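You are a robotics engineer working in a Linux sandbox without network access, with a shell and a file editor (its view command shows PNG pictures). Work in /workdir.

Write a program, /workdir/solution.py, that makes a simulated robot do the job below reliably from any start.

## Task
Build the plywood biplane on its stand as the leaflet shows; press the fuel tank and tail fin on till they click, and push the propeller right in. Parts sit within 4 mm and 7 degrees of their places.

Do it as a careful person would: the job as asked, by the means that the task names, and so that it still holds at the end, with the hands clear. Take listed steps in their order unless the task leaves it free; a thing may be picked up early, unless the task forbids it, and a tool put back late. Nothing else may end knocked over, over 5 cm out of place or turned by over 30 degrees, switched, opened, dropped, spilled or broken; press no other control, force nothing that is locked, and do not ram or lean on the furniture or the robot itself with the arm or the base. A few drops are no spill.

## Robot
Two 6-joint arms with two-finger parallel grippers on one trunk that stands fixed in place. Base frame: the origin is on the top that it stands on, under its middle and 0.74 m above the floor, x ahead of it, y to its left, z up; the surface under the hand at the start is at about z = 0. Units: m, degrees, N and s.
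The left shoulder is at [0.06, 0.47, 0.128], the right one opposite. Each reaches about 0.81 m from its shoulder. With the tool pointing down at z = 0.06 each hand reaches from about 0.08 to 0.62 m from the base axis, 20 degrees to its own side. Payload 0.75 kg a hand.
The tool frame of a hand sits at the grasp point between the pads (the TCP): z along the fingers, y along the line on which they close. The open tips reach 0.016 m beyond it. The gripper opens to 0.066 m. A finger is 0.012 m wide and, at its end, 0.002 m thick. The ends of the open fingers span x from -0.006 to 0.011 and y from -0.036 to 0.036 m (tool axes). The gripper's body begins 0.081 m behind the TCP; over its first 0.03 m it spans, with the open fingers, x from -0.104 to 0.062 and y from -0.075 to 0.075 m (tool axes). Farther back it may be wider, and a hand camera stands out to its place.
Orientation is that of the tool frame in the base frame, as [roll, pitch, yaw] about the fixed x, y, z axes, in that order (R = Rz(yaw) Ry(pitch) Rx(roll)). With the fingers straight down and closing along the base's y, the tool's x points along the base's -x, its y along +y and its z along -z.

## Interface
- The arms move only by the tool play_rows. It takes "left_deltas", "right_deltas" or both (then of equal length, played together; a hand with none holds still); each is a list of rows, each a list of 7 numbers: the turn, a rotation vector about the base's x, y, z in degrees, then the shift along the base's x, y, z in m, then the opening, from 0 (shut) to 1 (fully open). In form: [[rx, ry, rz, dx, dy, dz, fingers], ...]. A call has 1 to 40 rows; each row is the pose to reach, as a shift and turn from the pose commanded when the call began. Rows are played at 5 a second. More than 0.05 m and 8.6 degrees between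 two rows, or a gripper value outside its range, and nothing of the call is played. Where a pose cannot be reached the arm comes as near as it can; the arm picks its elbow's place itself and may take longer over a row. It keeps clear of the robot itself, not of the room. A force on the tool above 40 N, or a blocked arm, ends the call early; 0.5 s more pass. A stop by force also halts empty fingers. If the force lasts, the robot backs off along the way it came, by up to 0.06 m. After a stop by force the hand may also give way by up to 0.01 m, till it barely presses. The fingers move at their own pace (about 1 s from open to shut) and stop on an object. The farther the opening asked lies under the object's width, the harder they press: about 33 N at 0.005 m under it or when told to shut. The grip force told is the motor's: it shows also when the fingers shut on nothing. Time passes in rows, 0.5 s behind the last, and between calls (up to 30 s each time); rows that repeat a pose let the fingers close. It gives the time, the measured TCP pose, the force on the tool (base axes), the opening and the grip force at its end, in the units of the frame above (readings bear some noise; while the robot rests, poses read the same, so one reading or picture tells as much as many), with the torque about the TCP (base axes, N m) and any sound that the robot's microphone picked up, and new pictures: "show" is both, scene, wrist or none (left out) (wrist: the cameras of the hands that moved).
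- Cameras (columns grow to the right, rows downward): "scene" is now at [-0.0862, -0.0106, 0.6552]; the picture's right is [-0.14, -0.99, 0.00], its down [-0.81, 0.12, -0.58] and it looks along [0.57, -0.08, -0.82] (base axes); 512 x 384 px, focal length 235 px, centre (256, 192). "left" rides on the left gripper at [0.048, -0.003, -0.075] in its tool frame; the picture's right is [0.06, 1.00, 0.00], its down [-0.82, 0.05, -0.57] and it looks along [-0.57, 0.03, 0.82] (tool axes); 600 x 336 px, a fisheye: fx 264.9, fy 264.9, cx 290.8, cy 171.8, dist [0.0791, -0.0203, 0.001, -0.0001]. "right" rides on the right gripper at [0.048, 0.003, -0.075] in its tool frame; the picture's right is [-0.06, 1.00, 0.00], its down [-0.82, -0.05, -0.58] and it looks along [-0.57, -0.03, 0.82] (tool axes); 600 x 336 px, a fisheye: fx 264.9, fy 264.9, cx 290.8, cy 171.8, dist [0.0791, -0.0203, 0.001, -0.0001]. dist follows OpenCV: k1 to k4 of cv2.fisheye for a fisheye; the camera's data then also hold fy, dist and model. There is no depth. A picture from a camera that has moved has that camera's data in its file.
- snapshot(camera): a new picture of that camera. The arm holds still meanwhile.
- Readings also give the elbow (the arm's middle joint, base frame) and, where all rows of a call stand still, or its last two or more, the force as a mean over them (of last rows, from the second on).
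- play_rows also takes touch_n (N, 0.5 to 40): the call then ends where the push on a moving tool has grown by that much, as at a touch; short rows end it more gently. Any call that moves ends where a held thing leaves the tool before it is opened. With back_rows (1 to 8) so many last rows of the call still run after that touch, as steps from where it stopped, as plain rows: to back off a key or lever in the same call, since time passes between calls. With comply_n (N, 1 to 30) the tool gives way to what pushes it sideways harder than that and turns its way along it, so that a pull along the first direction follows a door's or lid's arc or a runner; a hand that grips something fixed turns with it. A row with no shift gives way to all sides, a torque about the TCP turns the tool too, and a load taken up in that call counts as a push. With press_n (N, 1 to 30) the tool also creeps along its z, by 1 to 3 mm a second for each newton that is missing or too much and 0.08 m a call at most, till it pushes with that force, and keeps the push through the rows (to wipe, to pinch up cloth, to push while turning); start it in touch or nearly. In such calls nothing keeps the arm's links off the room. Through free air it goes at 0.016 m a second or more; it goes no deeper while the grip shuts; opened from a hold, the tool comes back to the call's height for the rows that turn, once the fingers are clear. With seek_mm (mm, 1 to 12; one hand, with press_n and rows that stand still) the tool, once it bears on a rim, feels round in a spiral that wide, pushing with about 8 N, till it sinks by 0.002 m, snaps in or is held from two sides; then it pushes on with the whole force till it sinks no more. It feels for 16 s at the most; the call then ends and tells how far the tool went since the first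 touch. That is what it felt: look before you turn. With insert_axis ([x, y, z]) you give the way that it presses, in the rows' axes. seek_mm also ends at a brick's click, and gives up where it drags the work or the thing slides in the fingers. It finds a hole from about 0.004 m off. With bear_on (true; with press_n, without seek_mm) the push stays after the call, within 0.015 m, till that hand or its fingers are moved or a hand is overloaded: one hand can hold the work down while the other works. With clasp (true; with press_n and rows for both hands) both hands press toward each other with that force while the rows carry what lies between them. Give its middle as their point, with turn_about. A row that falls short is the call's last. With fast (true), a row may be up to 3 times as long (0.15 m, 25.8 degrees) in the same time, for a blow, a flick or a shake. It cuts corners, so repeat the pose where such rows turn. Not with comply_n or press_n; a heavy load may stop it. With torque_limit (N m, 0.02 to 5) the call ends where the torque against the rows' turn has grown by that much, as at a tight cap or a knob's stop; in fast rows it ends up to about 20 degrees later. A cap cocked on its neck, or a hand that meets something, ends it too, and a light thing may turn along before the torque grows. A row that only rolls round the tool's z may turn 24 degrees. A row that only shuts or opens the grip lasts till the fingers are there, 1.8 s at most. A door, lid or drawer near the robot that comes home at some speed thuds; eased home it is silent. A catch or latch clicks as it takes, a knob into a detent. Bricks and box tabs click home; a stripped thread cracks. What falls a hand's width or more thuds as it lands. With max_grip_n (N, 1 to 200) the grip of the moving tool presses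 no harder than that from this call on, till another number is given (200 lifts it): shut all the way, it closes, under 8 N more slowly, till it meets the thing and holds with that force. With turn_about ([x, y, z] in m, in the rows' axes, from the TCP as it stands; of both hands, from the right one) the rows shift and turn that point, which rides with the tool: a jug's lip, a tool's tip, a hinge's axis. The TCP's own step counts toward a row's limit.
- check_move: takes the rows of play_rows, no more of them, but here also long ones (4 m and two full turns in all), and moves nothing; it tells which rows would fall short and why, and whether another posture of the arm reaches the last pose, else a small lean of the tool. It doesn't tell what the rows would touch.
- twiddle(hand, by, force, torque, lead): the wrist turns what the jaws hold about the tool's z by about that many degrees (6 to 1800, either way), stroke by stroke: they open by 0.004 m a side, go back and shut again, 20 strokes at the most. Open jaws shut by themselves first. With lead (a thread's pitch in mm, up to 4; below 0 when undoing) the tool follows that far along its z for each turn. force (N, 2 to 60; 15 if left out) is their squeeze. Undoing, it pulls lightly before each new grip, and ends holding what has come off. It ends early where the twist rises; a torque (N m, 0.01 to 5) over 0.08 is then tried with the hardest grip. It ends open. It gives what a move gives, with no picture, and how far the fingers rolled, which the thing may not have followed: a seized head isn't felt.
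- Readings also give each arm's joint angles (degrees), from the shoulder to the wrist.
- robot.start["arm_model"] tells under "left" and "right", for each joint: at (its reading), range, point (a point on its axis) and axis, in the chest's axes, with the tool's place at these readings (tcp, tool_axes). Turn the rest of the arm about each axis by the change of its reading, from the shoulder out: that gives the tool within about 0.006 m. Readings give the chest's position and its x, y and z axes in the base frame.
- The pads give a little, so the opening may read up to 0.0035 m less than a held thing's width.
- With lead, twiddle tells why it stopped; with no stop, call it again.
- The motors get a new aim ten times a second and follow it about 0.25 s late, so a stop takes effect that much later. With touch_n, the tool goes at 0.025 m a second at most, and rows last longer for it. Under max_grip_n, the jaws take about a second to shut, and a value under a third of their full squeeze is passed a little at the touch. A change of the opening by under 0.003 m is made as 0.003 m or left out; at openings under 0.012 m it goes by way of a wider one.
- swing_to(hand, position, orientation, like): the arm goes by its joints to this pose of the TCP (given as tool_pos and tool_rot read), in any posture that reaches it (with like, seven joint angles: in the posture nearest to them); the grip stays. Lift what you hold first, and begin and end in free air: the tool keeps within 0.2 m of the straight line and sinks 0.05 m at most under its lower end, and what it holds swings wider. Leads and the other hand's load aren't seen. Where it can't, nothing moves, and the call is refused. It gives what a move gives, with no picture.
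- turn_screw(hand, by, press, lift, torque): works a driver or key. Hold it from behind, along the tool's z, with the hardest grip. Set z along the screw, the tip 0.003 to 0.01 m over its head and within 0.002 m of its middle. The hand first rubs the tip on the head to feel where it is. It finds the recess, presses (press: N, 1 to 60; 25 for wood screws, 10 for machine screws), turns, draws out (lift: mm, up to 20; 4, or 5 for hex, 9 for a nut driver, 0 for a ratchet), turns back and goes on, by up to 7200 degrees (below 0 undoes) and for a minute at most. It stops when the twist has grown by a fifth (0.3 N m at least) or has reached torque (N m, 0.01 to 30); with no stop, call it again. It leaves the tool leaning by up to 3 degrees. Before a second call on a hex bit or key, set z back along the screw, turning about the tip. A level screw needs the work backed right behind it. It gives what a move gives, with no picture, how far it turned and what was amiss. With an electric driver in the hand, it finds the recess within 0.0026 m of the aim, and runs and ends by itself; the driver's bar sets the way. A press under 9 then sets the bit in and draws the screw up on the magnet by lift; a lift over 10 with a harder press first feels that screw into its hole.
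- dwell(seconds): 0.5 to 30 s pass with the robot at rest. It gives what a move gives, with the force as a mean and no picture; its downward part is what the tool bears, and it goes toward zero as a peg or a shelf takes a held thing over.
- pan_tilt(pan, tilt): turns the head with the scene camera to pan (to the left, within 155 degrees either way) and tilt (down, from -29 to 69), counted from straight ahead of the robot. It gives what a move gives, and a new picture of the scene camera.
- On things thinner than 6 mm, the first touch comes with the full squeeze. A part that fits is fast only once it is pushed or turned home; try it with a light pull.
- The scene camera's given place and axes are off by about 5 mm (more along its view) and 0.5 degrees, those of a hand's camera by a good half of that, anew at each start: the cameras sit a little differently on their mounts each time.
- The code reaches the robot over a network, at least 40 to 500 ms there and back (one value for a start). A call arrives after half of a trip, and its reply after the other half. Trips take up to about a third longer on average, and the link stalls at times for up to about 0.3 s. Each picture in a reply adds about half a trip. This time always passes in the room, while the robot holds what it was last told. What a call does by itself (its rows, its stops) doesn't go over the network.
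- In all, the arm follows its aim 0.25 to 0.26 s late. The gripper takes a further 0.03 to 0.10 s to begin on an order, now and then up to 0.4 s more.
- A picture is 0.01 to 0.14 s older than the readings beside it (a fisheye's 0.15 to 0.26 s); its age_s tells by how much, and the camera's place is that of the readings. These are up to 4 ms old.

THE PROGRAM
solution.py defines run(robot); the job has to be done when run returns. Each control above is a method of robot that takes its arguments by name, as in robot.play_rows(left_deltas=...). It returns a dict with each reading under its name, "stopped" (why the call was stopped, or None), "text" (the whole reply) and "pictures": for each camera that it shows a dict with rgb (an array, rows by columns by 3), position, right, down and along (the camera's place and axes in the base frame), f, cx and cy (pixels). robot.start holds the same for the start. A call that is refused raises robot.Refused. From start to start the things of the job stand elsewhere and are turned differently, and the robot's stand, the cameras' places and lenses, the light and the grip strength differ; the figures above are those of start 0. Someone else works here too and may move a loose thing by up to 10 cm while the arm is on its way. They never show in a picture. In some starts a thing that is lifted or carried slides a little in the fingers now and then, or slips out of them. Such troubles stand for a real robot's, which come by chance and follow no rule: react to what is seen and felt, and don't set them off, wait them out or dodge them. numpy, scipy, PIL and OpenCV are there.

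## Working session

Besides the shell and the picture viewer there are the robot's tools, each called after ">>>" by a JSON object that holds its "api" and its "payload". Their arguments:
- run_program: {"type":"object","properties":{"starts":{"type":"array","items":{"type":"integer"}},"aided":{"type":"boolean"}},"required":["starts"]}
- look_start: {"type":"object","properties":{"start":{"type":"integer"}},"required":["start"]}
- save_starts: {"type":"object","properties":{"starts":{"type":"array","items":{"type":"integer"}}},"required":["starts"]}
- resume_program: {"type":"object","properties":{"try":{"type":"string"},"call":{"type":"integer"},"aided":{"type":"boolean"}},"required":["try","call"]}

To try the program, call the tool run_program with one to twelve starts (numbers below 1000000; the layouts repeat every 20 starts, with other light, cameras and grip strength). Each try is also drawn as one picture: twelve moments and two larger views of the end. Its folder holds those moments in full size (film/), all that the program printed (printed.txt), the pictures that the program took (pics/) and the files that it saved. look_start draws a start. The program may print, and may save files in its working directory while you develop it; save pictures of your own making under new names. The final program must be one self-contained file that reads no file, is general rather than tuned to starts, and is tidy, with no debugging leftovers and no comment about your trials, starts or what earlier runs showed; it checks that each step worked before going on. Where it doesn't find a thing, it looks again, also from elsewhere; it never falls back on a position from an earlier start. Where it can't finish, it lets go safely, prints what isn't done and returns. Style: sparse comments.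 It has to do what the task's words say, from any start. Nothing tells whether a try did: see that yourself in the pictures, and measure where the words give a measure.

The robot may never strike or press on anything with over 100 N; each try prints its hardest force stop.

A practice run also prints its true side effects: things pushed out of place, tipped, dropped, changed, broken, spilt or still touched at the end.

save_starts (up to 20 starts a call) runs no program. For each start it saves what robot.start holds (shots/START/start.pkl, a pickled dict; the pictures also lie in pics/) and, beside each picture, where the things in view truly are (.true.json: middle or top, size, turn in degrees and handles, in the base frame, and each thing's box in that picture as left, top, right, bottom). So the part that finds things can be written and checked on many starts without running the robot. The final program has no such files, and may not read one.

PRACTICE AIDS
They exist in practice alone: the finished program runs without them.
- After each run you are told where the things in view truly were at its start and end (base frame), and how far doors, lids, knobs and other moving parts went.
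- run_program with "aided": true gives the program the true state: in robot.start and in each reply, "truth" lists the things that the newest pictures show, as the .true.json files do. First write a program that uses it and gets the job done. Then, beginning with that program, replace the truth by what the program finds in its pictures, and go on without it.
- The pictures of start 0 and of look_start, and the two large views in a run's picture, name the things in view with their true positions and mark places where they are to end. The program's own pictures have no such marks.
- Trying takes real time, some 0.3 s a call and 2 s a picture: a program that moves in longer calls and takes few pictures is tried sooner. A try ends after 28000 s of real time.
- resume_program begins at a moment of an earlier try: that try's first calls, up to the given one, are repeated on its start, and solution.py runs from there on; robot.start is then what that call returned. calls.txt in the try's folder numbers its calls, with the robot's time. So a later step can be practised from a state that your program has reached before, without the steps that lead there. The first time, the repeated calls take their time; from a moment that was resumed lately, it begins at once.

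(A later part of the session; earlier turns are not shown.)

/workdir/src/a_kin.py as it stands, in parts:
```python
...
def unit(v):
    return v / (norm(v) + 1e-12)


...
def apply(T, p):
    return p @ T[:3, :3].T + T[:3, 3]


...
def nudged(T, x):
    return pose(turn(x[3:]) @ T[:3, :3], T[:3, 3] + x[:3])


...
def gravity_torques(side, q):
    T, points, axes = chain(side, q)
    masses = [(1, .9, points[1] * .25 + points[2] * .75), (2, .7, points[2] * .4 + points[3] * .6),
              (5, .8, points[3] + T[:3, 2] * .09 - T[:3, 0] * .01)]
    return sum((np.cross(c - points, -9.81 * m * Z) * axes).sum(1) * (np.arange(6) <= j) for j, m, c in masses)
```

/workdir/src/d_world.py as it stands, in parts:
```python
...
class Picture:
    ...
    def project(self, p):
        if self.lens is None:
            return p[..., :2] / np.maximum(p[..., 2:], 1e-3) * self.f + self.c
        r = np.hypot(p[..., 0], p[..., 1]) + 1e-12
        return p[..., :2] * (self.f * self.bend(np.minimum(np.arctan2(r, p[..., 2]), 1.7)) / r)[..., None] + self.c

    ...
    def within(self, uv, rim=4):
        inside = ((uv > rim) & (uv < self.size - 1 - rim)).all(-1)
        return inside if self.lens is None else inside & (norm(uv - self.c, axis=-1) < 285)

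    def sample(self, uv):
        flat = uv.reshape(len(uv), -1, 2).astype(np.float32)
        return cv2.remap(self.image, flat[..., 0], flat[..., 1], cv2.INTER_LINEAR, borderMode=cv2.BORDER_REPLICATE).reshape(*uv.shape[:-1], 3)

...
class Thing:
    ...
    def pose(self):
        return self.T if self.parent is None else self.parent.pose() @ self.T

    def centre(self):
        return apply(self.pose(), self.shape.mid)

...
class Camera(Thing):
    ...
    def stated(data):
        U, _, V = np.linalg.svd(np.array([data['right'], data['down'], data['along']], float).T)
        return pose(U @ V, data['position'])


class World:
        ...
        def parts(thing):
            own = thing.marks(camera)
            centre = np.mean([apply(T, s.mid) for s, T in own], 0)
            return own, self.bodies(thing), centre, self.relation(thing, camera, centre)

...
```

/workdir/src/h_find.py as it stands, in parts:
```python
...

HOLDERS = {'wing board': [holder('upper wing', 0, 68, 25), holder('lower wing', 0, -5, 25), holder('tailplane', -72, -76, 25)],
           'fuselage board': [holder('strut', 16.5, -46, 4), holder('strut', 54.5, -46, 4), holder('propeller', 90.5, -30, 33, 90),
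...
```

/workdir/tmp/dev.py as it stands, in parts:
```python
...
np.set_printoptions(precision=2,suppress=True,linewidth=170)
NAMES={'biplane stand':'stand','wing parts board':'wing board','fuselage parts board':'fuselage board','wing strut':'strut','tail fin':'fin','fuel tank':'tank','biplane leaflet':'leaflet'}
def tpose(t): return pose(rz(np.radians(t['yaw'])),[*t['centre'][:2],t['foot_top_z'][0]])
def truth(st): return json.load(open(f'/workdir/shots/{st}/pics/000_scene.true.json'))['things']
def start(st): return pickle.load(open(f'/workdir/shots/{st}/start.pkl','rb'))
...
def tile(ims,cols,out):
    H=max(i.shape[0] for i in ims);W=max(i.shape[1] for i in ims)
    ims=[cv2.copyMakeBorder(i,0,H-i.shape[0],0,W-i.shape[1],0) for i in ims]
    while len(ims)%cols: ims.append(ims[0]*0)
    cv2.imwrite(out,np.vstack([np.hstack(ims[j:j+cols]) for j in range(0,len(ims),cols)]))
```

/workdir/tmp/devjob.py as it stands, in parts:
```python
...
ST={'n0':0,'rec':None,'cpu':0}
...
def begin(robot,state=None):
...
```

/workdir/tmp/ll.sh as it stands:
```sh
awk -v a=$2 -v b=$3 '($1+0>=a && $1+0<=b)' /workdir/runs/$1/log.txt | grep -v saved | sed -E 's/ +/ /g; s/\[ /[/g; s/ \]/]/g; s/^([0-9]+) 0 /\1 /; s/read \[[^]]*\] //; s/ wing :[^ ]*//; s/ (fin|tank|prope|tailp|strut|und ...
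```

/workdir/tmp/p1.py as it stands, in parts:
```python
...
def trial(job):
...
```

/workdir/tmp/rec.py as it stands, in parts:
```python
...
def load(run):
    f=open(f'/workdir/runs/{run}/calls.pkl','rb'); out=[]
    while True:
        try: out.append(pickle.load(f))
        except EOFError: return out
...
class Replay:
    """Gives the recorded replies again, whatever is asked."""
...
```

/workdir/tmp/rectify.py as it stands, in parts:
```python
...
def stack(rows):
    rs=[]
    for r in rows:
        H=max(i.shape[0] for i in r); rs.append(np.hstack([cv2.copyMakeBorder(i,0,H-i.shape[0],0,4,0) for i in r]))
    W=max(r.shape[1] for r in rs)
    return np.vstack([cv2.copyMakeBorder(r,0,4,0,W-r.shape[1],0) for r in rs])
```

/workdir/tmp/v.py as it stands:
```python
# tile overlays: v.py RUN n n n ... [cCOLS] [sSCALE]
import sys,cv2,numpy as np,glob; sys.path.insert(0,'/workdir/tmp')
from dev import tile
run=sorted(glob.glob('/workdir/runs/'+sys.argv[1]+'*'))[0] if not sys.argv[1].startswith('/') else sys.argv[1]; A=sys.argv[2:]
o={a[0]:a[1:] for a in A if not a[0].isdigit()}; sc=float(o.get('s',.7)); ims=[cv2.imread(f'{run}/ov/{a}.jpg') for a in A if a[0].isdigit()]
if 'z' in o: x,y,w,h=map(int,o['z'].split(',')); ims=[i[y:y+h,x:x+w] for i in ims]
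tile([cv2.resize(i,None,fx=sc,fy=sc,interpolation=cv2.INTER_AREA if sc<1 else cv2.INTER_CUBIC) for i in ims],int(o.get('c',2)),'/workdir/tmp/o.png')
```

```bash
cd /workdir; export OMP_NUM_THREADS=1; python3 - <<'E'
import sys; sys.path[:0]=['tmp']
from rec import *
import numpy as np
for run,a in (('025_start7',173),('025_start12',152),('025_start18',207),('025_start9',165)):
    C=load(run); last=None
    for n,c in enumerate(C[a:],a):
        T={t['name']:t for t in c[2].get('truth') or []}
        if 'heard' in c[2]: print(n,c[2]['heard'])
        if 'propeller' in T and 'fuselage' in T:
            p,f=T['propeller'],T['fuselage']; y=np.radians(f['yaw']); d=(np.array(p['centre'])-f['centre'])*1e3
            s='%s yaw %s tilt %s z %s'%(np.round([d[0]*np.cos(y)+d[1]*np.sin(y),-d[0]*np.sin(y)+d[1]*np.cos(y),d[2]],1),p['yaw']-f['yaw'],p['tilt'],p['foot_top_z'])
            if s!=last: print(run,n,s)
            last=s
print(p)
E
python3 tmp/v.py 025_start7 132 175 179 183 195 205 s.62 c2
```

```text
025_start7 173 [ -0.7 -96.7 -14. ] yaw 1.0 tilt 8 z [0.071, 0.103]
025_start7 174 [  0.1 -78.3 -15. ] yaw 1.0 tilt 8 z [0.071, 0.103]
025_start7 175 [  0.1 -78.3 -15. ] yaw 1.0 tilt 8 z [0.072, 0.103]
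025_start7 176 [  1.  -77.9 -15. ] yaw 1.0 tilt 7 z [0.072, 0.103]
025_start7 177 [  0.1 -78.3 -15. ] yaw 1.0 tilt 11 z [0.067, 0.104]
025_start7 193 [ -0.3 -77.4 -15. ] yaw 1.0 tilt 11 z [0.067, 0.104]
025_start7 195 [  0.1 -78.3 -15. ] yaw 1.0 tilt 11 z [0.067, 0.104]
025_start7 197 [  0.1 -78.3 -15. ] yaw 0.0 tilt 11 z [0.067, 0.104]
025_start7 199 [  0.1 -78.3 -15. ] yaw 0.0 tilt 11 z [0.068, 0.104]
025_start7 206 [  0.1 -78.3 -15. ] yaw 0.0 tilt 12 z [0.068, 0.105]
025_start12 152 [ -0.7 -97.7 -13. ] yaw 0.0 tilt 2 z [0.078, 0.101]
025_start12 153 [  0.4 -78.1 -13. ] yaw 0.0 tilt 2 z [0.079, 0.101]
025_start12 154 [ -0.8 -78.9 -13. ] yaw 0.0 tilt 2 z [0.079, 0.102]
025_start12 155 [ -0.8 -78.9 -13. ] yaw 0.0 tilt 1 z [0.079, 0.101]
025_start12 156 [  0.  -78.3 -15. ] yaw 0.0 tilt 3 z [0.073, 0.098]
025_start12 169 [ -0.5 -77.9 -15. ] yaw -1.0 tilt 11 z [0.067, 0.104]
025_start12 174 [ -0.8 -78.9 -15. ] yaw -1.0 tilt 11 z [0.067, 0.105]
025_start12 176 [ -0.9 -78.1 -15. ] yaw -1.0 tilt 12 z [0.067, 0.104]
025_start12 177 [  0.4 -78.1 -15. ] yaw 0.0 tilt 12 z [0.067, 0.104]
025_start12 178 [ -0.9 -78.1 -15. ] yaw -1.0 tilt 12 z [0.067, 0.104]
025_start12 179 [  0.  -78.3 -15. ] yaw 0.0 tilt 11 z [0.068, 0.104]
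025_start12 180 [  0.  -78.3 -15. ] yaw 0.0 tilt 12 z [0.068, 0.104]
025_start12 182 [  0.  -78.3 -15. ] yaw 0.0 tilt 12 z [0.067, 0.104]
025_start12 185 [ -0.1 -77.6 -15. ] yaw 0.0 tilt 12 z [0.067, 0.105]
025_start12 186 [ -0.1 -77.6 -15. ] yaw 0.0 tilt 12 z [0.068, 0.105]
025_start12 187 [  1.3 -77.6 -15. ] yaw 1.0 tilt 12 z [0.068, 0.105]
025_start12 188 [ -0.1 -77.6 -15. ] yaw 0.0 tilt 12 z [0.068, 0.105]
025_start18 207 [  0.6 -94.2 -16. ] yaw 0.0 tilt 4 z [0.073, 0.097]
025_start18 208 [ -0.3 -77.3 -16. ] yaw 1.0 tilt 2 z [0.074, 0.098]
025_start18 210 [ -0.2 -78.3 -14. ] yaw 1.0 tilt 2 z [0.076, 0.099]
025_start18 211 [ -0.2 -78.3 -15. ] yaw 1.0 tilt 2 z [0.075, 0.096]
025_start18 224 [ -0.2 -78.3 -15. ] yaw 0.0 tilt 2 z [0.075, 0.097]
025_start18 227 [ -0.2 -78.3 -16. ] yaw 0.0 tilt 2 z [0.074, 0.098]
025_start18 228 [ -0.2 -78.3 -16. ] yaw 0.0 tilt 3 z [0.074, 0.098]
025_start18 229 [ -0.2 -78.3 -16. ] yaw -1.0 tilt 10 z [0.068, 0.104]
025_start18 230 [ -0.3 -77.3 -16. ] yaw 0.0 tilt 11 z [0.067, 0.104]
025_start18 231 [ -0.2 -78.3 -15. ] yaw 0.0 tilt 10 z [0.069, 0.103]
025_start18 234 [  0.8 -78.2 -14. ] yaw 0.0 tilt 9 z [0.071, 0.105]
025_start18 237 [ -0.2 -78.3 -15. ] yaw 0.0 tilt 9 z [0.069, 0.103]
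025_start9 165 [ -0.5 -96.7 -11. ] yaw 0.0 tilt 5 z [0.08, 0.108]
025_start9 166 [ -0.8 -77.3 -17. ] yaw 0.0 tilt 3 z [0.072, 0.097]
025_start9 167 [  0.2 -77.5 -18. ] yaw 0.0 tilt 3 z [0.072, 0.097]
025_start9 168 [ -0.2 -79.4 -17. ] yaw 1.0 tilt 2 z [0.073, 0.097]
025_start9 169 [ -0.3 -80.4 -15. ] yaw 1.0 tilt 2 z [0.074, 0.097]
025_start9 184 [  0.2 -80.8 -15. ] yaw -2.0 tilt 11 z [0.067, 0.104]
025_start9 191 [  0.8 -77.9 -15. ] yaw 0.0 tilt 11 z [0.069, 0.104]
025_start9 193 [ -0.2 -77.7 -15. ] yaw 0.0 tilt 11 z [0.069, 0.105]
025_start9 194 [  0.6 -78.9 -15. ] yaw 0.0 tilt 11 z [0.068, 0.104]
025_start9 200 [  0.4 -78.1 -15. ] yaw 0.0 tilt 11 z [0.069, 0.105]
025_start9 203 [  0.4 -78.1 -13. ] yaw 0.0 tilt 11 z [0.072, 0.108]
025_start9 206 [ -1.2 -79.1 -12. ] yaw 0.0 tilt 11 z [0.075, 0.112]
025_start9 207 [  0.2 -79.1 -11. ] yaw 1.0 tilt 11 z [0.075, 0.112]
025_start9 209 [  0.8 -77.9 -13. ] yaw 0.0 tilt 11 z [0.077, 0.113]
025_start9 211 [  0.8 -77.9 -13. ] yaw 0.0 tilt 11 z [0.078, 0.113]
025_start9 212 [  0.6 -78.9 -13. ] yaw 0.0 tilt 11 z [0.078, 0.113]
025_start9 213 [ -0.8 -78.9 -12. ] yaw 0.0 tilt 11 z [0.078, 0.113]
025_start9 214 [ -0.4 -78.6 -15. ] yaw -1.0 tilt 11 z [0.067, 0.104]
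{'name': 'propeller', 'centre': [0.284, -0.052, 0.086], 'size': [0.084, 0.035, 0.02], 'yaw': -169.0, 'tilt': 11, 'foot_top_z': [0.067, 0.104]}[ WARN:0@0.194] global loadsave.cpp:275 findDecoder imread_('/workdir/runs/025_start7/ov/132.jpg'): can't open/read file: check file path/integrity
[ WARN:0@0.199] global loadsave.cpp:275 findDecoder imread_('/workdir/runs/025_start7/ov/183.jpg'): can't open/read file: check file path/integrity
[ WARN:0@0.199] global loadsave.cpp:275 findDecoder imread_('/workdir/runs/025_start7/ov/195.jpg'): can't open/read file: check file path/integrity
Traceback (most recent call last):
  File "/workdir/tmp/v.py", line 7, in <module>
    tile([cv2.resize(i,None,fx=sc,fy=sc,interpolation=cv2.INTER_AREA if sc<1 else cv2.INTER_CUBIC) for i in ims],int(o.get('c',2)),'/workdir/tmp/o.png')
          ~~~~~~~~~~^^^^^^^^^^^^^^^^^^^^^^^^^^^^^^^^^^^^^^^^^^^^^^^^^^^^^^^^^^^^^^^^^^^^^^^^^^^^^^
cv2.error: OpenCV(4.12.0) /io/opencv/modules/imgproc/src/resize.cpp:4208: error: (-215:Assertion failed) !ssize.empty() in function 'resize'
```

View /workdir/tmp/o.png

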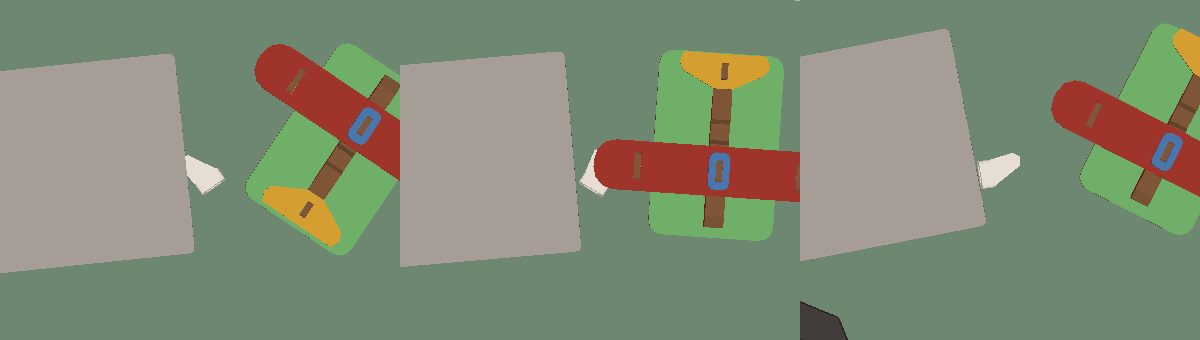

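```bash
cd /workdir; export OMP_NUM_THREADS=1; sed -i "s|^o={a\[0\]|A=[a if not a.isdigit() else str(min((int(f[:-4]) for f in os.listdir(run+'/ov')),key=lambda n:abs(n-int(a)+.1))) for a in A]\no={a[0]|; s/^import sys,cv2/import os,sys,cv2/" tmp/v.py; python3 tmp/v.py 025_start7 132 151 175 179 196 205 s.62 c2
```

```text
(no output)
```

View /workdir/tmp/o.png

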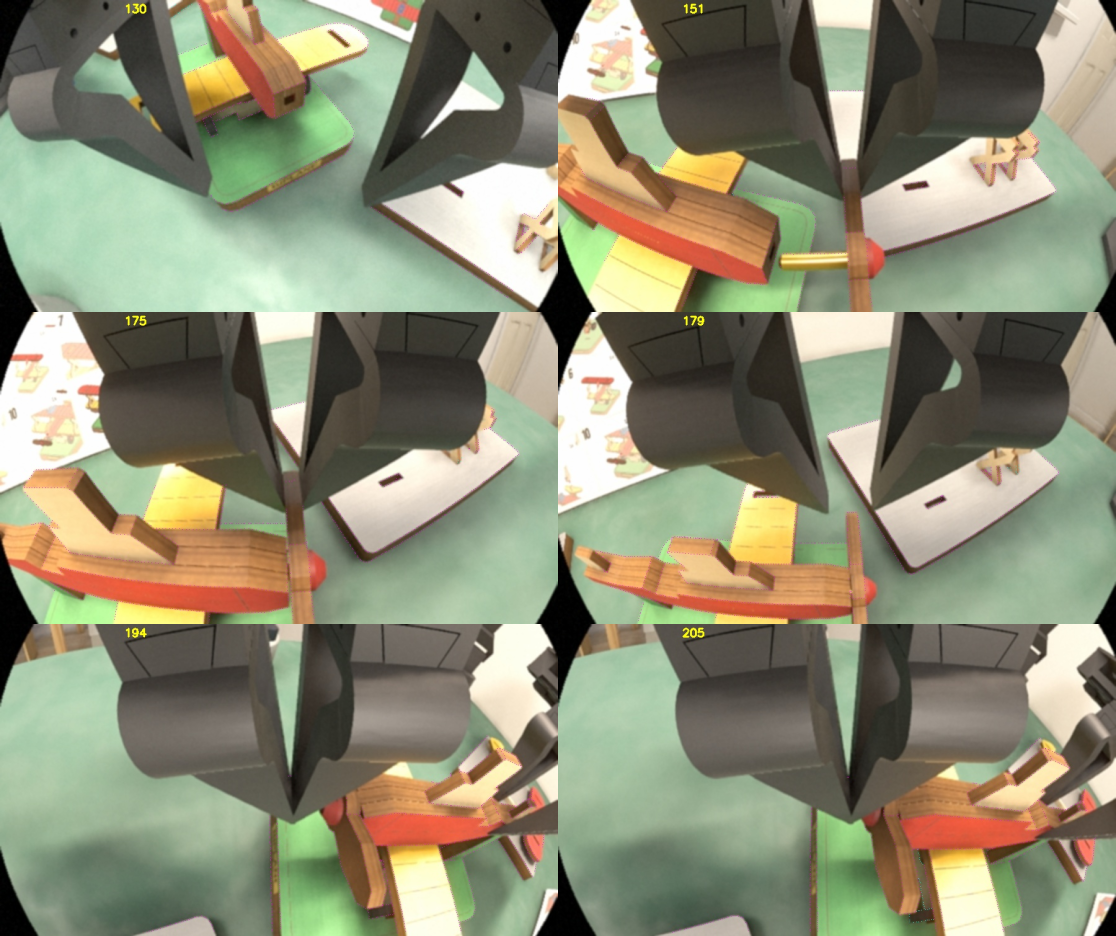

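```bash
cd /workdir; export OMP_NUM_THREADS=1; mkdir -p /tmp/w; cat > tmp/h1.py <<'E'
import os,sys; os.chdir('/tmp/w'); sys.path[:0]=['/workdir/tmp']
from p1 import *
ims=[]
def rect_(pic,T,o,u,v,half,sc):
    a=np.arange(-half[0]*sc,half[0]*sc)/sc; b=np.arange(-half[1]*sc,half[1]*sc)/sc
    p=(np.array(o)+a[None,:,None]*u-b[:,None,None]*v)*MM
    im=pic.sample(pic.project(apply(inv(pic.camera.pose())@T,p))).clip(0,255).astype(np.uint8)[...,::-1].copy()
    for k in (-3,0,3):
        for j in range(0,len(b),8): im[j,int((half[0]+k)*sc)]=(255,255,0)
        for j in range(0,len(a),8): im[int((half[1]+k)*sc),j]=(255,255,0)
    return im
row=[[],[]]
for run in ('025_start7','025_start12','025_start18','025_start9'):
    R=Replay(run); job=begin(R,run+'/state_3.pkl'); R.n=ST['n0']; ST['n0']=0; seen=[0,0]
    look=Rig.look
    def hook(rig,arm,*focus):
        pic=look(rig,arm,*focus); f,p=job.parts[2],job.parts[9]
        if not seen[0]: seen[0]=1; row[0].append(rect_(pic,f.pose(),(0,-83.5,19),X,Z,(13,13),10))
        if arm.held is p and norm(p.centre()-f.centre())<.12:
            seen[1]+=1
            if seen[1]==2:
                d=unit(apply(inv(p.pose()),pic.camera.pose()[:3,3])-np.array([0,0,.01])); u=unit(np.cross(Y,d)); row[1].append(rect_(pic,p.pose(),(0,7,10),Y,u,(13,13),10)); raise End
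        return pic
    Rig.look=hook
    try: trial(job)
    except End as e: print(run,e)
    Rig.look=look
cv2.imwrite('/workdir/tmp/o.png',np.vstack([np.hstack(r) for r in row]))
E
python3 tmp/h1.py
```

```text
025_start7 
025_start12 
025_start18 
025_start9 
```

View /workdir/tmp/o.png

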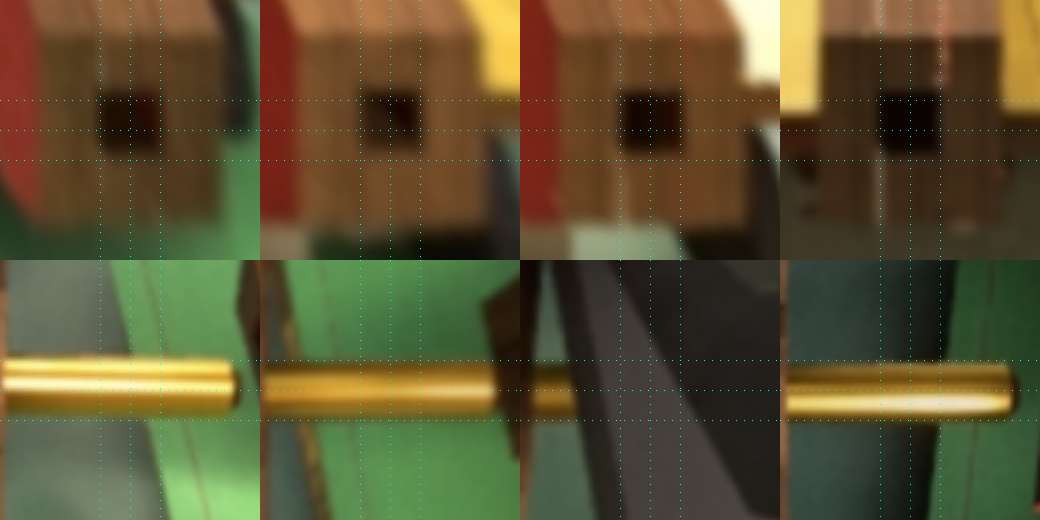

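```bash
cd /workdir; export OMP_NUM_THREADS=1; W=175 bash tmp/ll.sh 023_start8 384 445; python3 tmp/v.py 023_start8 417 421 425 428 439 443 s.62 c2
```

```text
387 look stand:0.93/89 lower:0.72/50 fusel:0.74/21 *fin:0.89/71
387 plan fin 5.9 [('left', 28, [0.0, -1.0, 8.0], [-1.0, 0.0, -0.0]), ('right', 6, [0.0, 2.0, 22.0], [0.0, 0.3, -1.0])]
391 look *stand:0.84/118 fusel:1.00/20 lower:0.66/74 fusel:0.85/70 *fin:0.93/74
393 look *stand:0.80/118 fusel:1.00/23 lower:0.56/67 fusel:0.79/13 *fin:0.77/136
397 873 took fin w 27.2 [-0.7 -0. 0.4 0.2 -0. -0.3]
399 look *stand:0.82/72 lower:0.57/53 fusel:0.91/25 *fin:0.77/160
399 plan fin 5.3 [('left', 28, [-1.0, -1.0, 8.0], [-1.0, 0.0, 0.0]), ('right', 6, [0.0, 2.0, 22.0], [0.0, 0.5, -0.9])]
401 look *stand:0.86/92 lower:0.77/58 fusel:0.82/33 upper:0.62/54 *fin:0.82/165
404 look *fin:0.96/67
406 look *fin:0.99/84
410 905 took fin w 4.9 [0. 0.3 4.1 0.5 0.1 -0.1]
415 look *fin:0.83/126
415 plan fin 0.6 [('right', 6, [-0.0, 2.0, 26.0], [-0.0, 0.5, -0.9])]
417 look *stand:0.98/13 fusel:0.91/13 *fusel:0.69/30 *fin:0.80/96
417 stage [2.6 2.6 14. 1. 0. 0. 0.] seen [-2.3 1.8 30.1] rot [2. -1.5 0.1] S [336.7 -8.4]
419 look *stand:1.00/15 fusel:0.99/16 *fusel:0.71/24 *fin:0.87/98
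419 stage [2.6 2.6 14. 1. 0. 0. 0.] seen [0. 1.7 22.] rot [0.3 -1.4 -0.5] S [336.7 -8.4]
421 look *stand:0.96/24 fusel:0.93/17 *fusel:0.52/21 *fin:0.87/114
421 stage [2.6 2.6 4. 1. 0. 0. 0.] seen [1.2 1.6 9.3] rot [1.1 -0.8 -0.3] S [336.7 -8.4]
423 look *stand:0.97/17 fusel:0.92/18 *fusel:0.70/19 *fin:0.87/110
423 stage [2.6 2.6 4. 1. 0. 0. 0.] seen [3.4 0.7 13.] rot [3.5 -0.9 -0.5] S [336.7 -8.3]
425 look *stand:0.95/20 fusel:1.00/20 *fusel:0.60/22 *fin:0.89/111
425 stage [2.6 2.6 4. 1. 0. 0. 0.] seen [2.8 2.3 11.9] rot [0.2 -0.8 -0.3] S [336.7 -8.3]
428 look *stand:0.97/36 fusel:1.00/27 *fusel:0.95/12 *fin:0.80/116
428 stage [-0.6 -0.6 -1. 1. -0.2 -0.2 -2.] seen [-1.1 -2. 0.2] rot [-0.7 -0.8 -0.1] S [336.7 -8.4]
430 look *stand:0.97/40 fusel:0.99/28 *fusel:1.00/12 *fin:0.84/116
430 stage [-0.6 -0.6 -1. 1. -0.2 -0.2 -2.] seen [-3.5 -3.5 1.] rot [-0.6 -1.6 0.1] S [336.6 -8.5]
430 > withdraw
432 look *stand:0.00/0 *fusel:0.70/25 *fin:0.80/99
432 stage [0 0 10 0 0 0 0] seen [1.7 -0.1 19.2] rot [2. -0.3 -0.2] S [336.4 -8.5]
434 look *stand:0.00/0 *fusel:0.68/21 *fin:0.86/110
434 stage [2.6 -2.6 14. 1. 0. 0. 0.] seen [-0.3 -3.7 15.] rot [-0.6 -1.3 -0.1] S [336.5 -8.5]
436 look *stand:0.00/0 *fusel:0.66/15 *fin:0.85/114
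436 stage [2.6 -2.6 4. 1. 0. 0. 0.] seen [2.2 -3. 8.8] rot [-0.1 -1. -0.6] S [336.5 -8.5]
439 look *stand:0.94/16 *fusel:0.00/0 *fin:0.86/116
439 stage [-0.6 0.6 -1. 1. -0.2 0.2 -2.] seen [1.9 -1. 1.5] rot [-0.1 -1.4 -0.6] S [336.3 -8.3]
441 look *stand:0.95/13 *fusel:0.57/12 *fin:0.86/114
441 stage [-2.6 2.4 -1. 1. -0.2 0.2 -2.] seen [-1. 1. 2.3] rot [-0.5 -1.1 -0.5] S [336.5 -8.3]
443 look *stand:0.00/0 *fusel:0.00/0 *fin:0.83/115
443 TROUBLE the fuselage is not where it should be
443 > recover fin
445 972 > look_over
```

View /workdir/tmp/o.png

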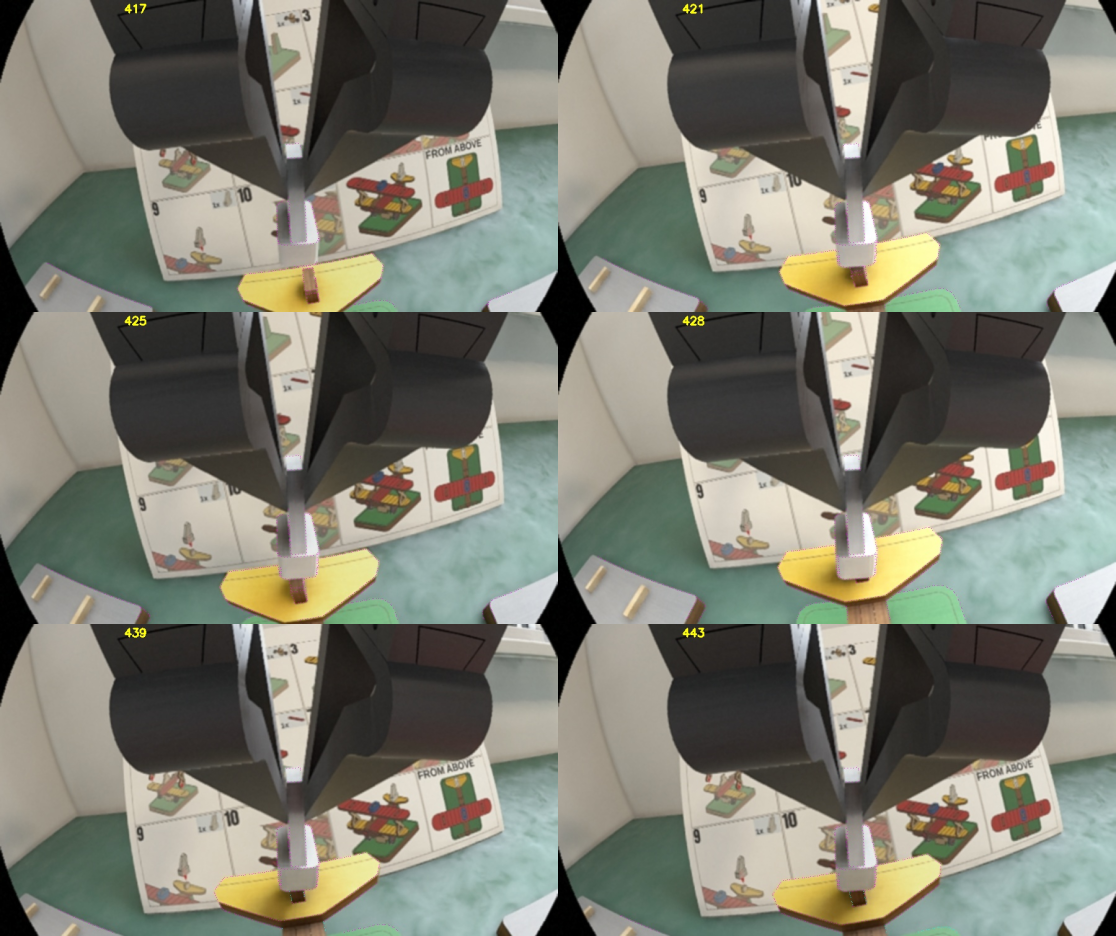

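```bash
cd /workdir; export OMP_NUM_THREADS=1; grep stage runs/023_start8/log.txt | awk '$1>=417 && $1<=443' | sed -E 's/ +/ /g' | cut -c1-110; cat > tmp/sag.py <<'E'
import sys,glob,pickle; sys.path[:0]=['/workdir/src','/workdir/tmp']
from i_job import *
from rec import *
def tool(r,s): return pose(Rotation.from_euler('xyz',r[s+'_tool_rot'],degrees=True).as_matrix(),r[s+'_tool_pos'])
def rows(run):
    C=load(run); cmd={s:None for s in SHOULDER}; out=[]
    for n,(k,kw,r) in enumerate(C):
        if k=='swing_to': cmd[kw['hand']]=pose(Rotation.from_euler('xyz',kw['orientation'],degrees=True).as_matrix(),kw['position'])
        if k=='play_rows':
            for s in SHOULDER:
                R=kw.get(s+'_deltas')
                if R is None or cmd[s] is None: continue
                R=np.array(R); P=[nudged(cmd[s],np.r_[a[3:6],a[:3]*DEG]) for a in R]; cmd[s]=P[-1]
                if r['stopped']: cmd[s]=tool(r,s); continue
                if any('reach' in x for x in r): cmd[s]=None; continue
                Q=np.array([ik(s,T) for T in P[-12:]]); q=ik(s,tool(r,s)); shake=(np.diff(np.sign(np.diff(Q[:,1]).round(5)))!=0).sum()
                out.append(dict(run=run,n=n,side=s,q=q,qc=Q[-1],Q=Q,shake=shake,rows=len(R),load=gravity_torques(s,q),F=r[s+'_contact_force'],z=tool(r,s)[2,3]))
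    return out
if __name__=='__main__':
    D=[d for run in sorted(glob.glob('/workdir/runs/02[35]_*')) for d in rows(run.split('/')[-1])]
    pickle.dump(D,open('/workdir/tmp/sag.pkl','wb')); np.set_printoptions(precision=2,suppress=True,linewidth=200)
    for d in D:
        if d['run']=='023_start8' and 415<d['n']<437: print(d['n'],d['rows'],(d['q']/DEG).round(),d['load'][1:3],(d['qc']-d['q']-SAG*d['load'])/DEG,d['F'])
E
python3 tmp/sag.py
```

```text
417 0 stage [ 2.6 2.6 14. 1. 0. 0. 0. ] read [-1.9 0.9 32.7] seen [-2.3 1.8 30.1] rot [ 2. -1.5 0.1] S [336.7 
419 0 stage [ 2.6 2.6 14. 1. 0. 0. 0. ] read [-0.3 2.1 22.4] seen [ 0. 1.7 22. ] rot [ 0.3 -1.4 -0.5] S [336.7
421 0 stage [2.6 2.6 4. 1. 0. 0. 0. ] read [1. 2. 9.4] seen [1.2 1.6 9.3] rot [ 1.1 -0.8 -0.3] S [336.7 -8.4]
423 0 stage [2.6 2.6 4. 1. 0. 0. 0. ] read [ 3.2 2. 12.7] seen [ 3.4 0.7 13. ] rot [ 3.5 -0.9 -0.5] S [336.7 -
425 0 stage [2.6 2.6 4. 1. 0. 0. 0. ] read [ 2.7 1.8 11.9] seen [ 2.8 2.3 11.9] rot [ 0.2 -0.8 -0.3] S [336.7 
428 0 stage [-0.6 -0.6 -1. 1. -0.2 -0.2 -2. ] read [-1.4 -2.4 -0.4] seen [-1.1 -2. 0.2] rot [-0.7 -0.8 -0.1] S
430 0 stage [-0.6 -0.6 -1. 1. -0.2 -0.2 -2. ] read [-1.9 -4.3 1.1] seen [-3.5 -3.5 1. ] rot [-0.6 -1.6 0.1] S 
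432 0 stage [ 0 0 10 0 0 0 0] read [ 1. 0.1 20.2] seen [ 1.7 -0.1 19.2] rot [ 2. -0.3 -0.2] S [336.4 -8.5]
434 0 stage [ 2.6 -2.6 14. 1. 0. 0. 0. ] read [-0.1 -3.6 15.2] seen [-0.3 -3.7 15. ] rot [-0.6 -1.3 -0.1] S [3
436 0 stage [ 2.6 -2.6 4. 1. 0. 0. 0. ] read [ 2. -3. 8.5] seen [ 2.2 -3. 8.8] rot [-0.1 -1. -0.6] S [336.5 -8
439 0 stage [-0.6 0.6 -1. 1. -0.2 0.2 -2. ] read [ 2.1 -1.4 0.9] seen [ 1.9 -1. 1.5] rot [-0.1 -1.4 -0.6] S [3
441 0 stage [-2.6 2.4 -1. 1. -0.2 0.2 -2. ] read [-1.2 0.8 2.1] seen [-1. 1. 2.3] rot [-0.5 -1.1 -0.5] S [336.
416 36 [ 58.  32.  56. -16.  72.  55.] [8.36 3.87] [-0.79 -1.18  2.87  1.28 -2.53 -0.27] [8.5, 12.2, 2.9]
418 8 [ 57.  32.  57. -15.  71.  55.] [8.36 3.87] [-0.68 -0.22  2.84  1.49 -2.61 -0.38] [0.3, 0.7, -0.8]
420 14 [ 57.  32.  61. -16.  68.  56.] [8.31 3.87] [-0.54 -0.13  2.2   1.34 -2.34 -0.67] [2.1, 4.1, 0.3]
422 12 [ 57.  32.  60. -16.  69.  55.] [8.31 3.87] [-0.51  0.14  2.22  1.51 -2.63 -0.65] [-3.0, -5.8, -1.8]
424 12 [ 56.  34.  55. -13.  73.  53.] [8.49 3.85] [-0.51 -0.2   2.76  1.46 -2.9  -0.56] [-5.4, -8.9, -3.1]
426 12 [ 56.  34.  57. -13.  72.  53.] [8.49 3.84] [-0.49 -0.24  2.59  1.43 -2.59 -0.45] [3.5, 4.1, 1.4]
427 16 [ 57.  34.  57. -13.  71.  54.] [8.49 3.85] [-0.48 -0.17  2.16  1.73 -1.85 -0.73] [0.6, 0.4, 0.6]
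429 10 [ 57.  34.  58. -14.  71.  55.] [8.45 3.85] [-0.63  0.06  2.06  1.57 -2.03 -0.71] [-0.9, -2.9, -1.7]
431 14 [ 62.  36.  52. -27.  78.  58.] [8.6 3.8] [-0.4   0.05  2.31  1.31 -2.34  0.  ] [-2.8, -5.5, -1.2]
433 8 [ 61.  27.  70. -27.  61.  66.] [7.93 3.88] [-0.7  -0.9   2.46  0.95 -2.45 -0.16] [3.6, 8.9, 0.0]
435 13 [ 61.  27.  72. -29.  59.  68.] [7.87 3.86] [-0.56 -0.35  2.12  1.04 -2.51 -0.3 ] [1.9, 3.5, -2.1]
```

```bash
cd /workdir; export OMP_NUM_THREADS=1; cat > tmp/sag2.py <<'E'
from sag import *
np.set_printoptions(precision=2,suppress=True,linewidth=200)
D=pickle.load(open('/workdir/tmp/sag.pkl','rb'))
for run in sorted({d['run'] for d in D}):
    C=load(run); stops=[(n,c[2]['stopped'].split('(')[1][:1]) for n,c in enumerate(C) if c[2].get('stopped')]
    for s in SHOULDER:
        E=[(d['n'],(fk(s,d['qc']-SAG*d['load'])-fk(s,d['q']))[:3,3]*1e3) for d in D if d['run']==run and d['side']==s]
        cuts=[0]+[n for n,h in stops][:2]+[9999]
        print(run,s[0],stops[:2],*[np.median([e for n,e in E if a<n<b],0).round(1) for a,b in zip(cuts,cuts[1:]) if sum(a<n<b for n,e in E)>3])
first={run:min([n for n,c in enumerate(load(run)) if c[2].get('stopped')]+[9999]) for run in {d['run'] for d in D}}
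G=[d for d in D if d['n']<first[d['run']] and d['shake']>=3 and d['rows']>=11]
R=np.array([(d['qc']-d['q'])/DEG for d in G]); L=np.array([d['load'] for d in G]); print(len(G))
for j in range(6):
    A=np.c_[L[:,j],np.ones(len(G))]; w=np.ones(len(G))
    for _ in range(10): x=np.linalg.lstsq(A*w[:,None],R[:,j]*w,rcond=None)[0]; e=R[:,j]-A@x; w=1/np.sqrt(1+(e/.2)**2)
    print(j,x.round(3),'load',np.percentile(L[:,j],[5,50,95]),'mad',np.median(abs(e))*1.48)
E
cd tmp; python3 sag2.py
```

```text
023_start1 l [(311, 'l'), (327, 'l')] [-0.3 -0.1 -0.1] [ -2.4   3.1 -11.5] [ -0.8   1.3 -10.3]
023_start1 r [(311, 'l'), (327, 'l')] [-0.3  0.2  0.3]
023_start15 l [(362, 'r'), (378, 'r')] [0.3 0.  0.1] [-0.7  0.4  0.1]
023_start15 r [(362, 'r'), (378, 'r')] [-0.1  0.3 -0. ] [ -0.6  -1.8 -10.7] [ -0.8  -1.3 -10.2]
023_start2 l [(299, 'l')] [-0.   0.2  0.1] [0.7 0.  0.6]
023_start2 r [(299, 'l')] [ 0.  -0.1  0.3]
023_start3 l [(141, 'l'), (403, 'l')] [-0.3 -0.2 -0.8] [-0.6  0.7 -1.4] [ -0.8   0.9 -13. ]
023_start3 r [(141, 'l'), (403, 'l')] [-0.8  0.7  0. ] [-0.7  0.7  0. ]
023_start5 l [(296, 'r'), (321, 'r')] [-0.1  0.1 -0.4] [ 0.2 -0.3 -2.6] [ 0.8  3.4 -0.1]
023_start5 r [(296, 'r'), (321, 'r')] [0.5 0.  0. ] [-1.7 -0.6 -7.4] [ -1.5  -1.4 -13.1]
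023_start8 l [(296, 'r')] [-0.  -0.2  0.7] [-1.7 -1.2  0.1]
023_start8 r [(296, 'r')] [ 0.1  0.4 -0.1] [-0.1 -0.6 -6.3]
025_start12 l [(188, 'r')] [-0.2 -0.6  0.6]
025_start12 r [(188, 'r')] [-0.1  0.5 -0. ]
025_start18 l [] [-0.1  0.1 -0.5]
025_start18 r [] [ 0.4  0.1 -0.4]
025_start7 l [(206, 'l')] [-0.5  0.1 -0.4]
025_start7 r [(206, 'l')] [0.1 0.3 0.4]
025_start9 l [(62, 'l')] [-1.2  0.8  0.6] [-4.8 -1.5  1.3]
025_start9 r [(62, 'l')] [ 0.2 -0.3  0.6] [-0.4 -1.3  2.4]
502
0 [ 0.   -0.01] load [0. 0. 0.] mad 0.0946616237444656
1 [-0.1  -0.24] load [3.83 7.62 9.25] mad 0.24488467004852554
2 [-0.15 -0.06] load [2.88 3.6  3.87] mad 0.2660861516189794
3 [-0.53  0.02] load [-0.19  0.02  0.21] mad 0.1400707174823714
4 [-0.39  0.04] load [-0.11  0.07  0.36] mad 0.2050571576472474
5 [-0.12 -0.  ] load [-0.01 -0.    0.01] mad 0.15180869772000966
```

```bash
cd /workdir; export OMP_NUM_THREADS=1; cat > tmp/oor.py <<'E'
from sag import *
for run in sorted(glob.glob('/workdir/runs/02[35]_*')):
    run=run.split('/')[-1]; C=load(run); t=0; k=0
    for n,(c,kw,r) in enumerate(C):
        key=[x for x in r if 'reach' in x]
        if (key or r.get('stopped')) and k<3 and c=='play_rows':
            k+=1; print(run,n,'rows',len([v for a,v in kw.items() if 'deltas' in a][0]),'dt %.1f'%(r['t']-t),(r[key[0]] if key else r['stopped'])[:230])
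        t=r.get('t',t)
print(r.keys()); print(C[0][2]['left_joint angles'])
E
cd tmp; python3 oor.py
```

```text
023_start1 311 rows 12 dt 1.9 stopped in row 5 (left hand): the force on the tool passed its limit at 40 N (the readings are from after the stop); the commanded pose is now the measured one
023_start1 327 rows 12 dt 3.7 stopped in row 12 (left hand): the force on the tool passed its limit at 40 N (the readings are from after the stop); the commanded pose is now the measured one
023_start15 362 rows 12 dt 2.4 stopped in row 8 (right hand): the force on the tool passed its limit at 40 N (the readings are from after the stop); the commanded pose is now the measured one
023_start15 378 rows 12 dt 3.0 stopped in row 11 (right hand): the force on the tool passed its limit at 40 N (the readings are from after the stop); the commanded pose is now the measured one
023_start2 299 rows 12 dt 2.1 stopped in row 7 (left hand): the force on the tool passed its limit at 41 N (the readings are from after the stop); the commanded pose is now the measured one
023_start2 328 rows 17 dt 2.7 row 7 (row 7: the arm would meet the robot's body; short by 0.007 m and 0.0 degrees)
023_start2 340 rows 15 dt 1.7 row 2 (row 2: the arm would meet the robot's body; short by 0.007 m and 0.0 degrees)
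023_start3 141 rows 11 dt 2.7 stopped in row 8 (left hand): the held thing left the tool; the commanded pose is now the measured one
023_start3 196 rows 15 dt 1.4 row 1 (row 1: joint 5 at its end (1 is at the shoulder); short by 0.009 m and 1.0 degrees)
023_start3 340 rows 16 dt 1.3 row 2 (row 2: the arm would meet the robot's body; short by 0.003 m and 0.0 degrees)
023_start5 296 rows 12 dt 2.4 stopped in row 10 (right hand): the force on the tool passed its limit at 40 N (the readings are from after the stop); the commanded pose is now the measured one
023_start5 306 rows 12 dt 1.1 row 1 (row 1: the arm is stretched; short by 0.014 m and 1.0 degrees)
023_start5 321 rows 12 dt 2.3 stopped in row 9 (right hand): the force on the tool passed its limit at 40 N (the readings are from after the stop); the commanded pose is now the measured one
023_start8 296 rows 12 dt 2.5 stopped in row 10 (right hand): the force on the tool passed its limit at 40 N (the readings are from after the stop); the commanded pose is now the measured one
023_start8 618 rows 11 dt 1.2 row 3 (row 3: the arm is stretched; short by 0.008 m and 1.0 degrees)
023_start8 741 rows 30 dt 5.6 row 25 (row 25: the arm would meet the robot's body; short by 0.008 m and 6.0 degrees)
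025_start12 188 rows 12 dt 3.1 stopped in row 7 (right hand): the arm was blocked; the commanded pose is now the measured one
025_start18 237 rows 12 dt 2.6 row 7 (row 7: the arm would meet the other arm; short by 0.009 m and 2.0 degrees)
025_start7 206 rows 12 dt 3.8 stopped in row 10 (left hand): the arm was blocked; the commanded pose is now the measured one
025_start9 62 rows 12 dt 3.1 stopped in row 12 (left hand): the arm was blocked (upper arm on something outside); the commanded pose is now the measured one
dict_keys(['stopped', 'text', 'taken', 'truth', 'pictures'])
[54.4, 29.4, 0.0, 50.1, 0.0, 101.8, 54.0]
```

```bash
cd /workdir; export OMP_NUM_THREADS=1; W=200 bash tmp/ll.sh 025_start9 54 76 | grep -v look; cat > tmp/q.py <<'E'
from sag import *
C=load('025_start9')
for n in range(55,75):
    r=C[n][2]
    if 'left_elbow' in r: print(n,C[n][0],r['left_elbow'],r['left_joint angles'],r['left_tool_pos'],r['left_contact_force'])
import pickle; j=pickle.load(open('/workdir/runs/025_start9/state_1.pkl','rb'))[1]; print(j.rig.wall,j.world.mat)
for j in C[0][2]['arm_model']['left']['joints'] if 'joints' in C[0][2]['arm_model']['left'] else [C[0][2]['arm_model']['left']]: print(j)
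E
cd tmp; python3 q.py; ls ../runs/025_start9/film | head -20
```

```text
54 stage [0. 0.1 -4.2 0. -0.1 -0.1 -2.] seen [-0.1 0.1 -8.6] rot [0.5 -0.1 -0.2] S [294.4 -95.3]
56 stage [0. 0. -12. 0. -0. -0. -2.5] seen [0.2 0.1 -12.] rot [-0. -0.1 0.1] S [294.2 -95.5]
60 DONE undercarriage [-0.2 -0.1 -0.1 -0. -0.1 0.1] clicks 0
62 148 !! play_rows the left upper arm leant on something, up to 47 N | hardest press of base, trunk or arm so far: 47 N | stops so far: 1 | stopped in row 12 (left hand): the arm was blocked (upper a
62 148 TROUBLE a move ended early: stopped in row 12 (left hand): the arm was blocked (upper arm on something outside); the commanded pose is now the measured one
62 148 > recover lower wing
65 plan lower wing 2.0 [('left', 42, [0.0, 0.0, 3.0], [-0.5, 0.0, -0.9])]
74 172 took lower wing w 40.9 [1.1 0.2 -1.2 0.7 0.2 0.8]
76 plan lower wing 1.6 [('left', 42, [1.0, -0.0, 2.0], [-0.5, 0.0, -0.9])]
55 play_rows [0.0739, 0.4631, 0.4329] [26.5, -8.3, 0.0, 97.4, 1.6, 93.2, 26.2] [0.3328, 0.3277, 0.2385] [0.8, -0.3, -0.6]
57 play_rows [0.0739, 0.4631, 0.4329] [26.5, -8.3, 0.0, 97.4, 1.6, 93.2, 26.2] [0.3328, 0.3277, 0.2385] [0.9, -0.1, -0.5]
58 play_rows [0.0739, 0.4631, 0.4329] [26.5, -8.3, 0.0, 97.4, 1.6, 93.2, 26.2] [0.3328, 0.3277, 0.2386] [0.9, -0.4, -0.1]
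59 play_rows [0.0739, 0.4631, 0.4329] [26.5, -8.3, 0.0, 97.4, 1.6, 93.2, 26.2] [0.3328, 0.3277, 0.2386] [1.0, -1.0, 0.2]
61 play_rows [0.0739, 0.4631, 0.4329] [26.5, -8.3, 0.0, 97.4, 1.6, 93.2, 26.2] [0.3328, 0.3277, 0.2387] [0.7, 0.1, -0.9]
62 play_rows [0.0149, 0.513, 0.4278] [43.5, -22.9, 0.0, 138.6, -3.9, 53.6, 18.2] [0.2455, 0.3088, 0.1015] [-1.3, 1.5, -2.6]
63 dwell [0.0149, 0.513, 0.4278] [43.5, -22.9, 0.0, 138.6, -3.7, 53.7, 18.0] [0.2452, 0.3084, 0.1018] [-2.7, 1.1, -2.0]
64 play_rows [0.0152, 0.5131, 0.4271] [43.5, -23.0, 0.0, 138.2, -3.6, 53.2, 17.1] [0.2476, 0.3057, 0.104] [8.0, -2.4, -7.0]
66 play_rows [0.0149, 0.5131, 0.4281] [43.5, -22.9, 0.0, 138.2, -3.6, 53.4, 17.2] [0.2474, 0.3058, 0.104] [-2.7, 0.3, -1.0]
67 play_rows [0.1642, 0.3559, 0.3921] [47.6, 19.1, 0.0, 98.2, -7.4, 93.7, -15.1] [0.2941, 0.2513, 0.085] [-4.9, 5.9, -0.3]
69 play_rows [0.1672, 0.3538, 0.39] [47.5, 19.8, 0.0, 102.9, -7.8, 88.7, -15.2] [0.2876, 0.2616, 0.0593] [1.6, -0.5, -2.6]
71 play_rows [0.1701, 0.3529, 0.3881] [47.0, 20.4, 0.0, 106.7, -8.0, 84.4, -14.8] [0.2825, 0.272, 0.0386] [3.0, -2.7, -2.9]
72 play_rows [0.168, 0.354, 0.3899] [47.1, 20.0, 0.0, 106.9, -8.1, 84.5, -15.0] [0.282, 0.2726, 0.0408] [0.8, 0.6, -0.9]
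73 play_rows [0.168, 0.354, 0.3899] [47.0, 20.0, 0.0, 106.9, -8.1, 84.4, -15.0] [0.2823, 0.2723, 0.0405] [0.2, -1.0, 0.3]
74 play_rows [0.168, 0.354, 0.3899] [47.0, 19.9, 0.0, 106.9, -8.1, 84.3, -15.0] [0.2823, 0.2723, 0.0405] [0.9, -0.6, 0.1]
0.8620863433425237 [[-0.02       -0.69244426]
 [ 0.67        0.5       ]]
{'at': [54.37, 29.41, 0.0, 50.08, 0.03, 101.8, 53.98], 'range': [[-175.0, 175.0], [-104.0, 70.0], [0.0, 0.0], [2.0, 178.0], [-175.0, 175.0], [-105.0, 126.0], [-175.0, 175.0]], 'point': [[0.06, 0.47, -0.048], [0.06, 0.47, 0.0], [0.06, 0.47, 0.0], [0.176, 0.3081, 0.2321], [0.2906, 0.1482, 0.2686], [0.3479, 0.0683, 0.2868], [0.3464, 0.0702, 0.1821]], 'axis': [[0.0, 0.0, -1.0], [0.8128, 0.5825, 0.0], [0.0, 0.0, 0.0], [0.8128, 0.5825, 0.0], [-0.5727, 0.7992, -0.1823], [0.8129, 0.5824, -0.0005], [0.0136, -0.0181, 0.9997]], 'slides': [False, False, False, False, False, False, False], 'tcp': [0.3452, 0.0719, 0.0871], 'tool_axes': [[-0.9999, 0.006, 0.0129], [0.0062, 0.9998, 0.018], [-0.0128, 0.0181, -0.9998]]}
00_0s.png
01_15s.png
02_41s.png
03_60s.png
04_90s.png
05_117s.png
06_159s.png
07_203s.png
08_256s.png
09_318s.png
10_400s.png
11_488s.png
```

```bash
cd /workdir; export OMP_NUM_THREADS=1; cat > tmp/wall.py <<'E'
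import sys; sys.path[:0]=['/workdir/src','/workdir/tmp']
from dev import *
from h_find import *
ims=[]
for st in range(20):
    d=start(st)['pictures']['scene']; V=Camera.stated(d); pic=Picture(d,Camera(World(),'c',V,np.eye(6))); sc=380
    u,v=np.meshgrid(np.arange(230),np.arange(230)); p=np.stack([.7-v/sc,.9-u/sc,0*u],-1)
    q=apply(inv(V),p); uv=pic.project(q); im=(pic.sample(uv)*pic.within(uv,0)[...,None]).astype(np.uint8)[...,::-1].copy()
    for y in (.5,.6,.7): im[::4,int((.9-y)*sc)]=(0,0,255)
    B=[t for t in truth(st) if t['name'].startswith('wing parts')][0]; top=apply(tpose(B),SHAPES['wing board'].corners)[:,1].max()
    cv2.putText(im,'%d  %.0f'%(st,top*1e3),(3,14),0,.5,(255,0,0),1); ims.append(im)
tile(ims,5,'/workdir/tmp/o.png')
E
python3 tmp/wall.py
```

```text
(no output)
```

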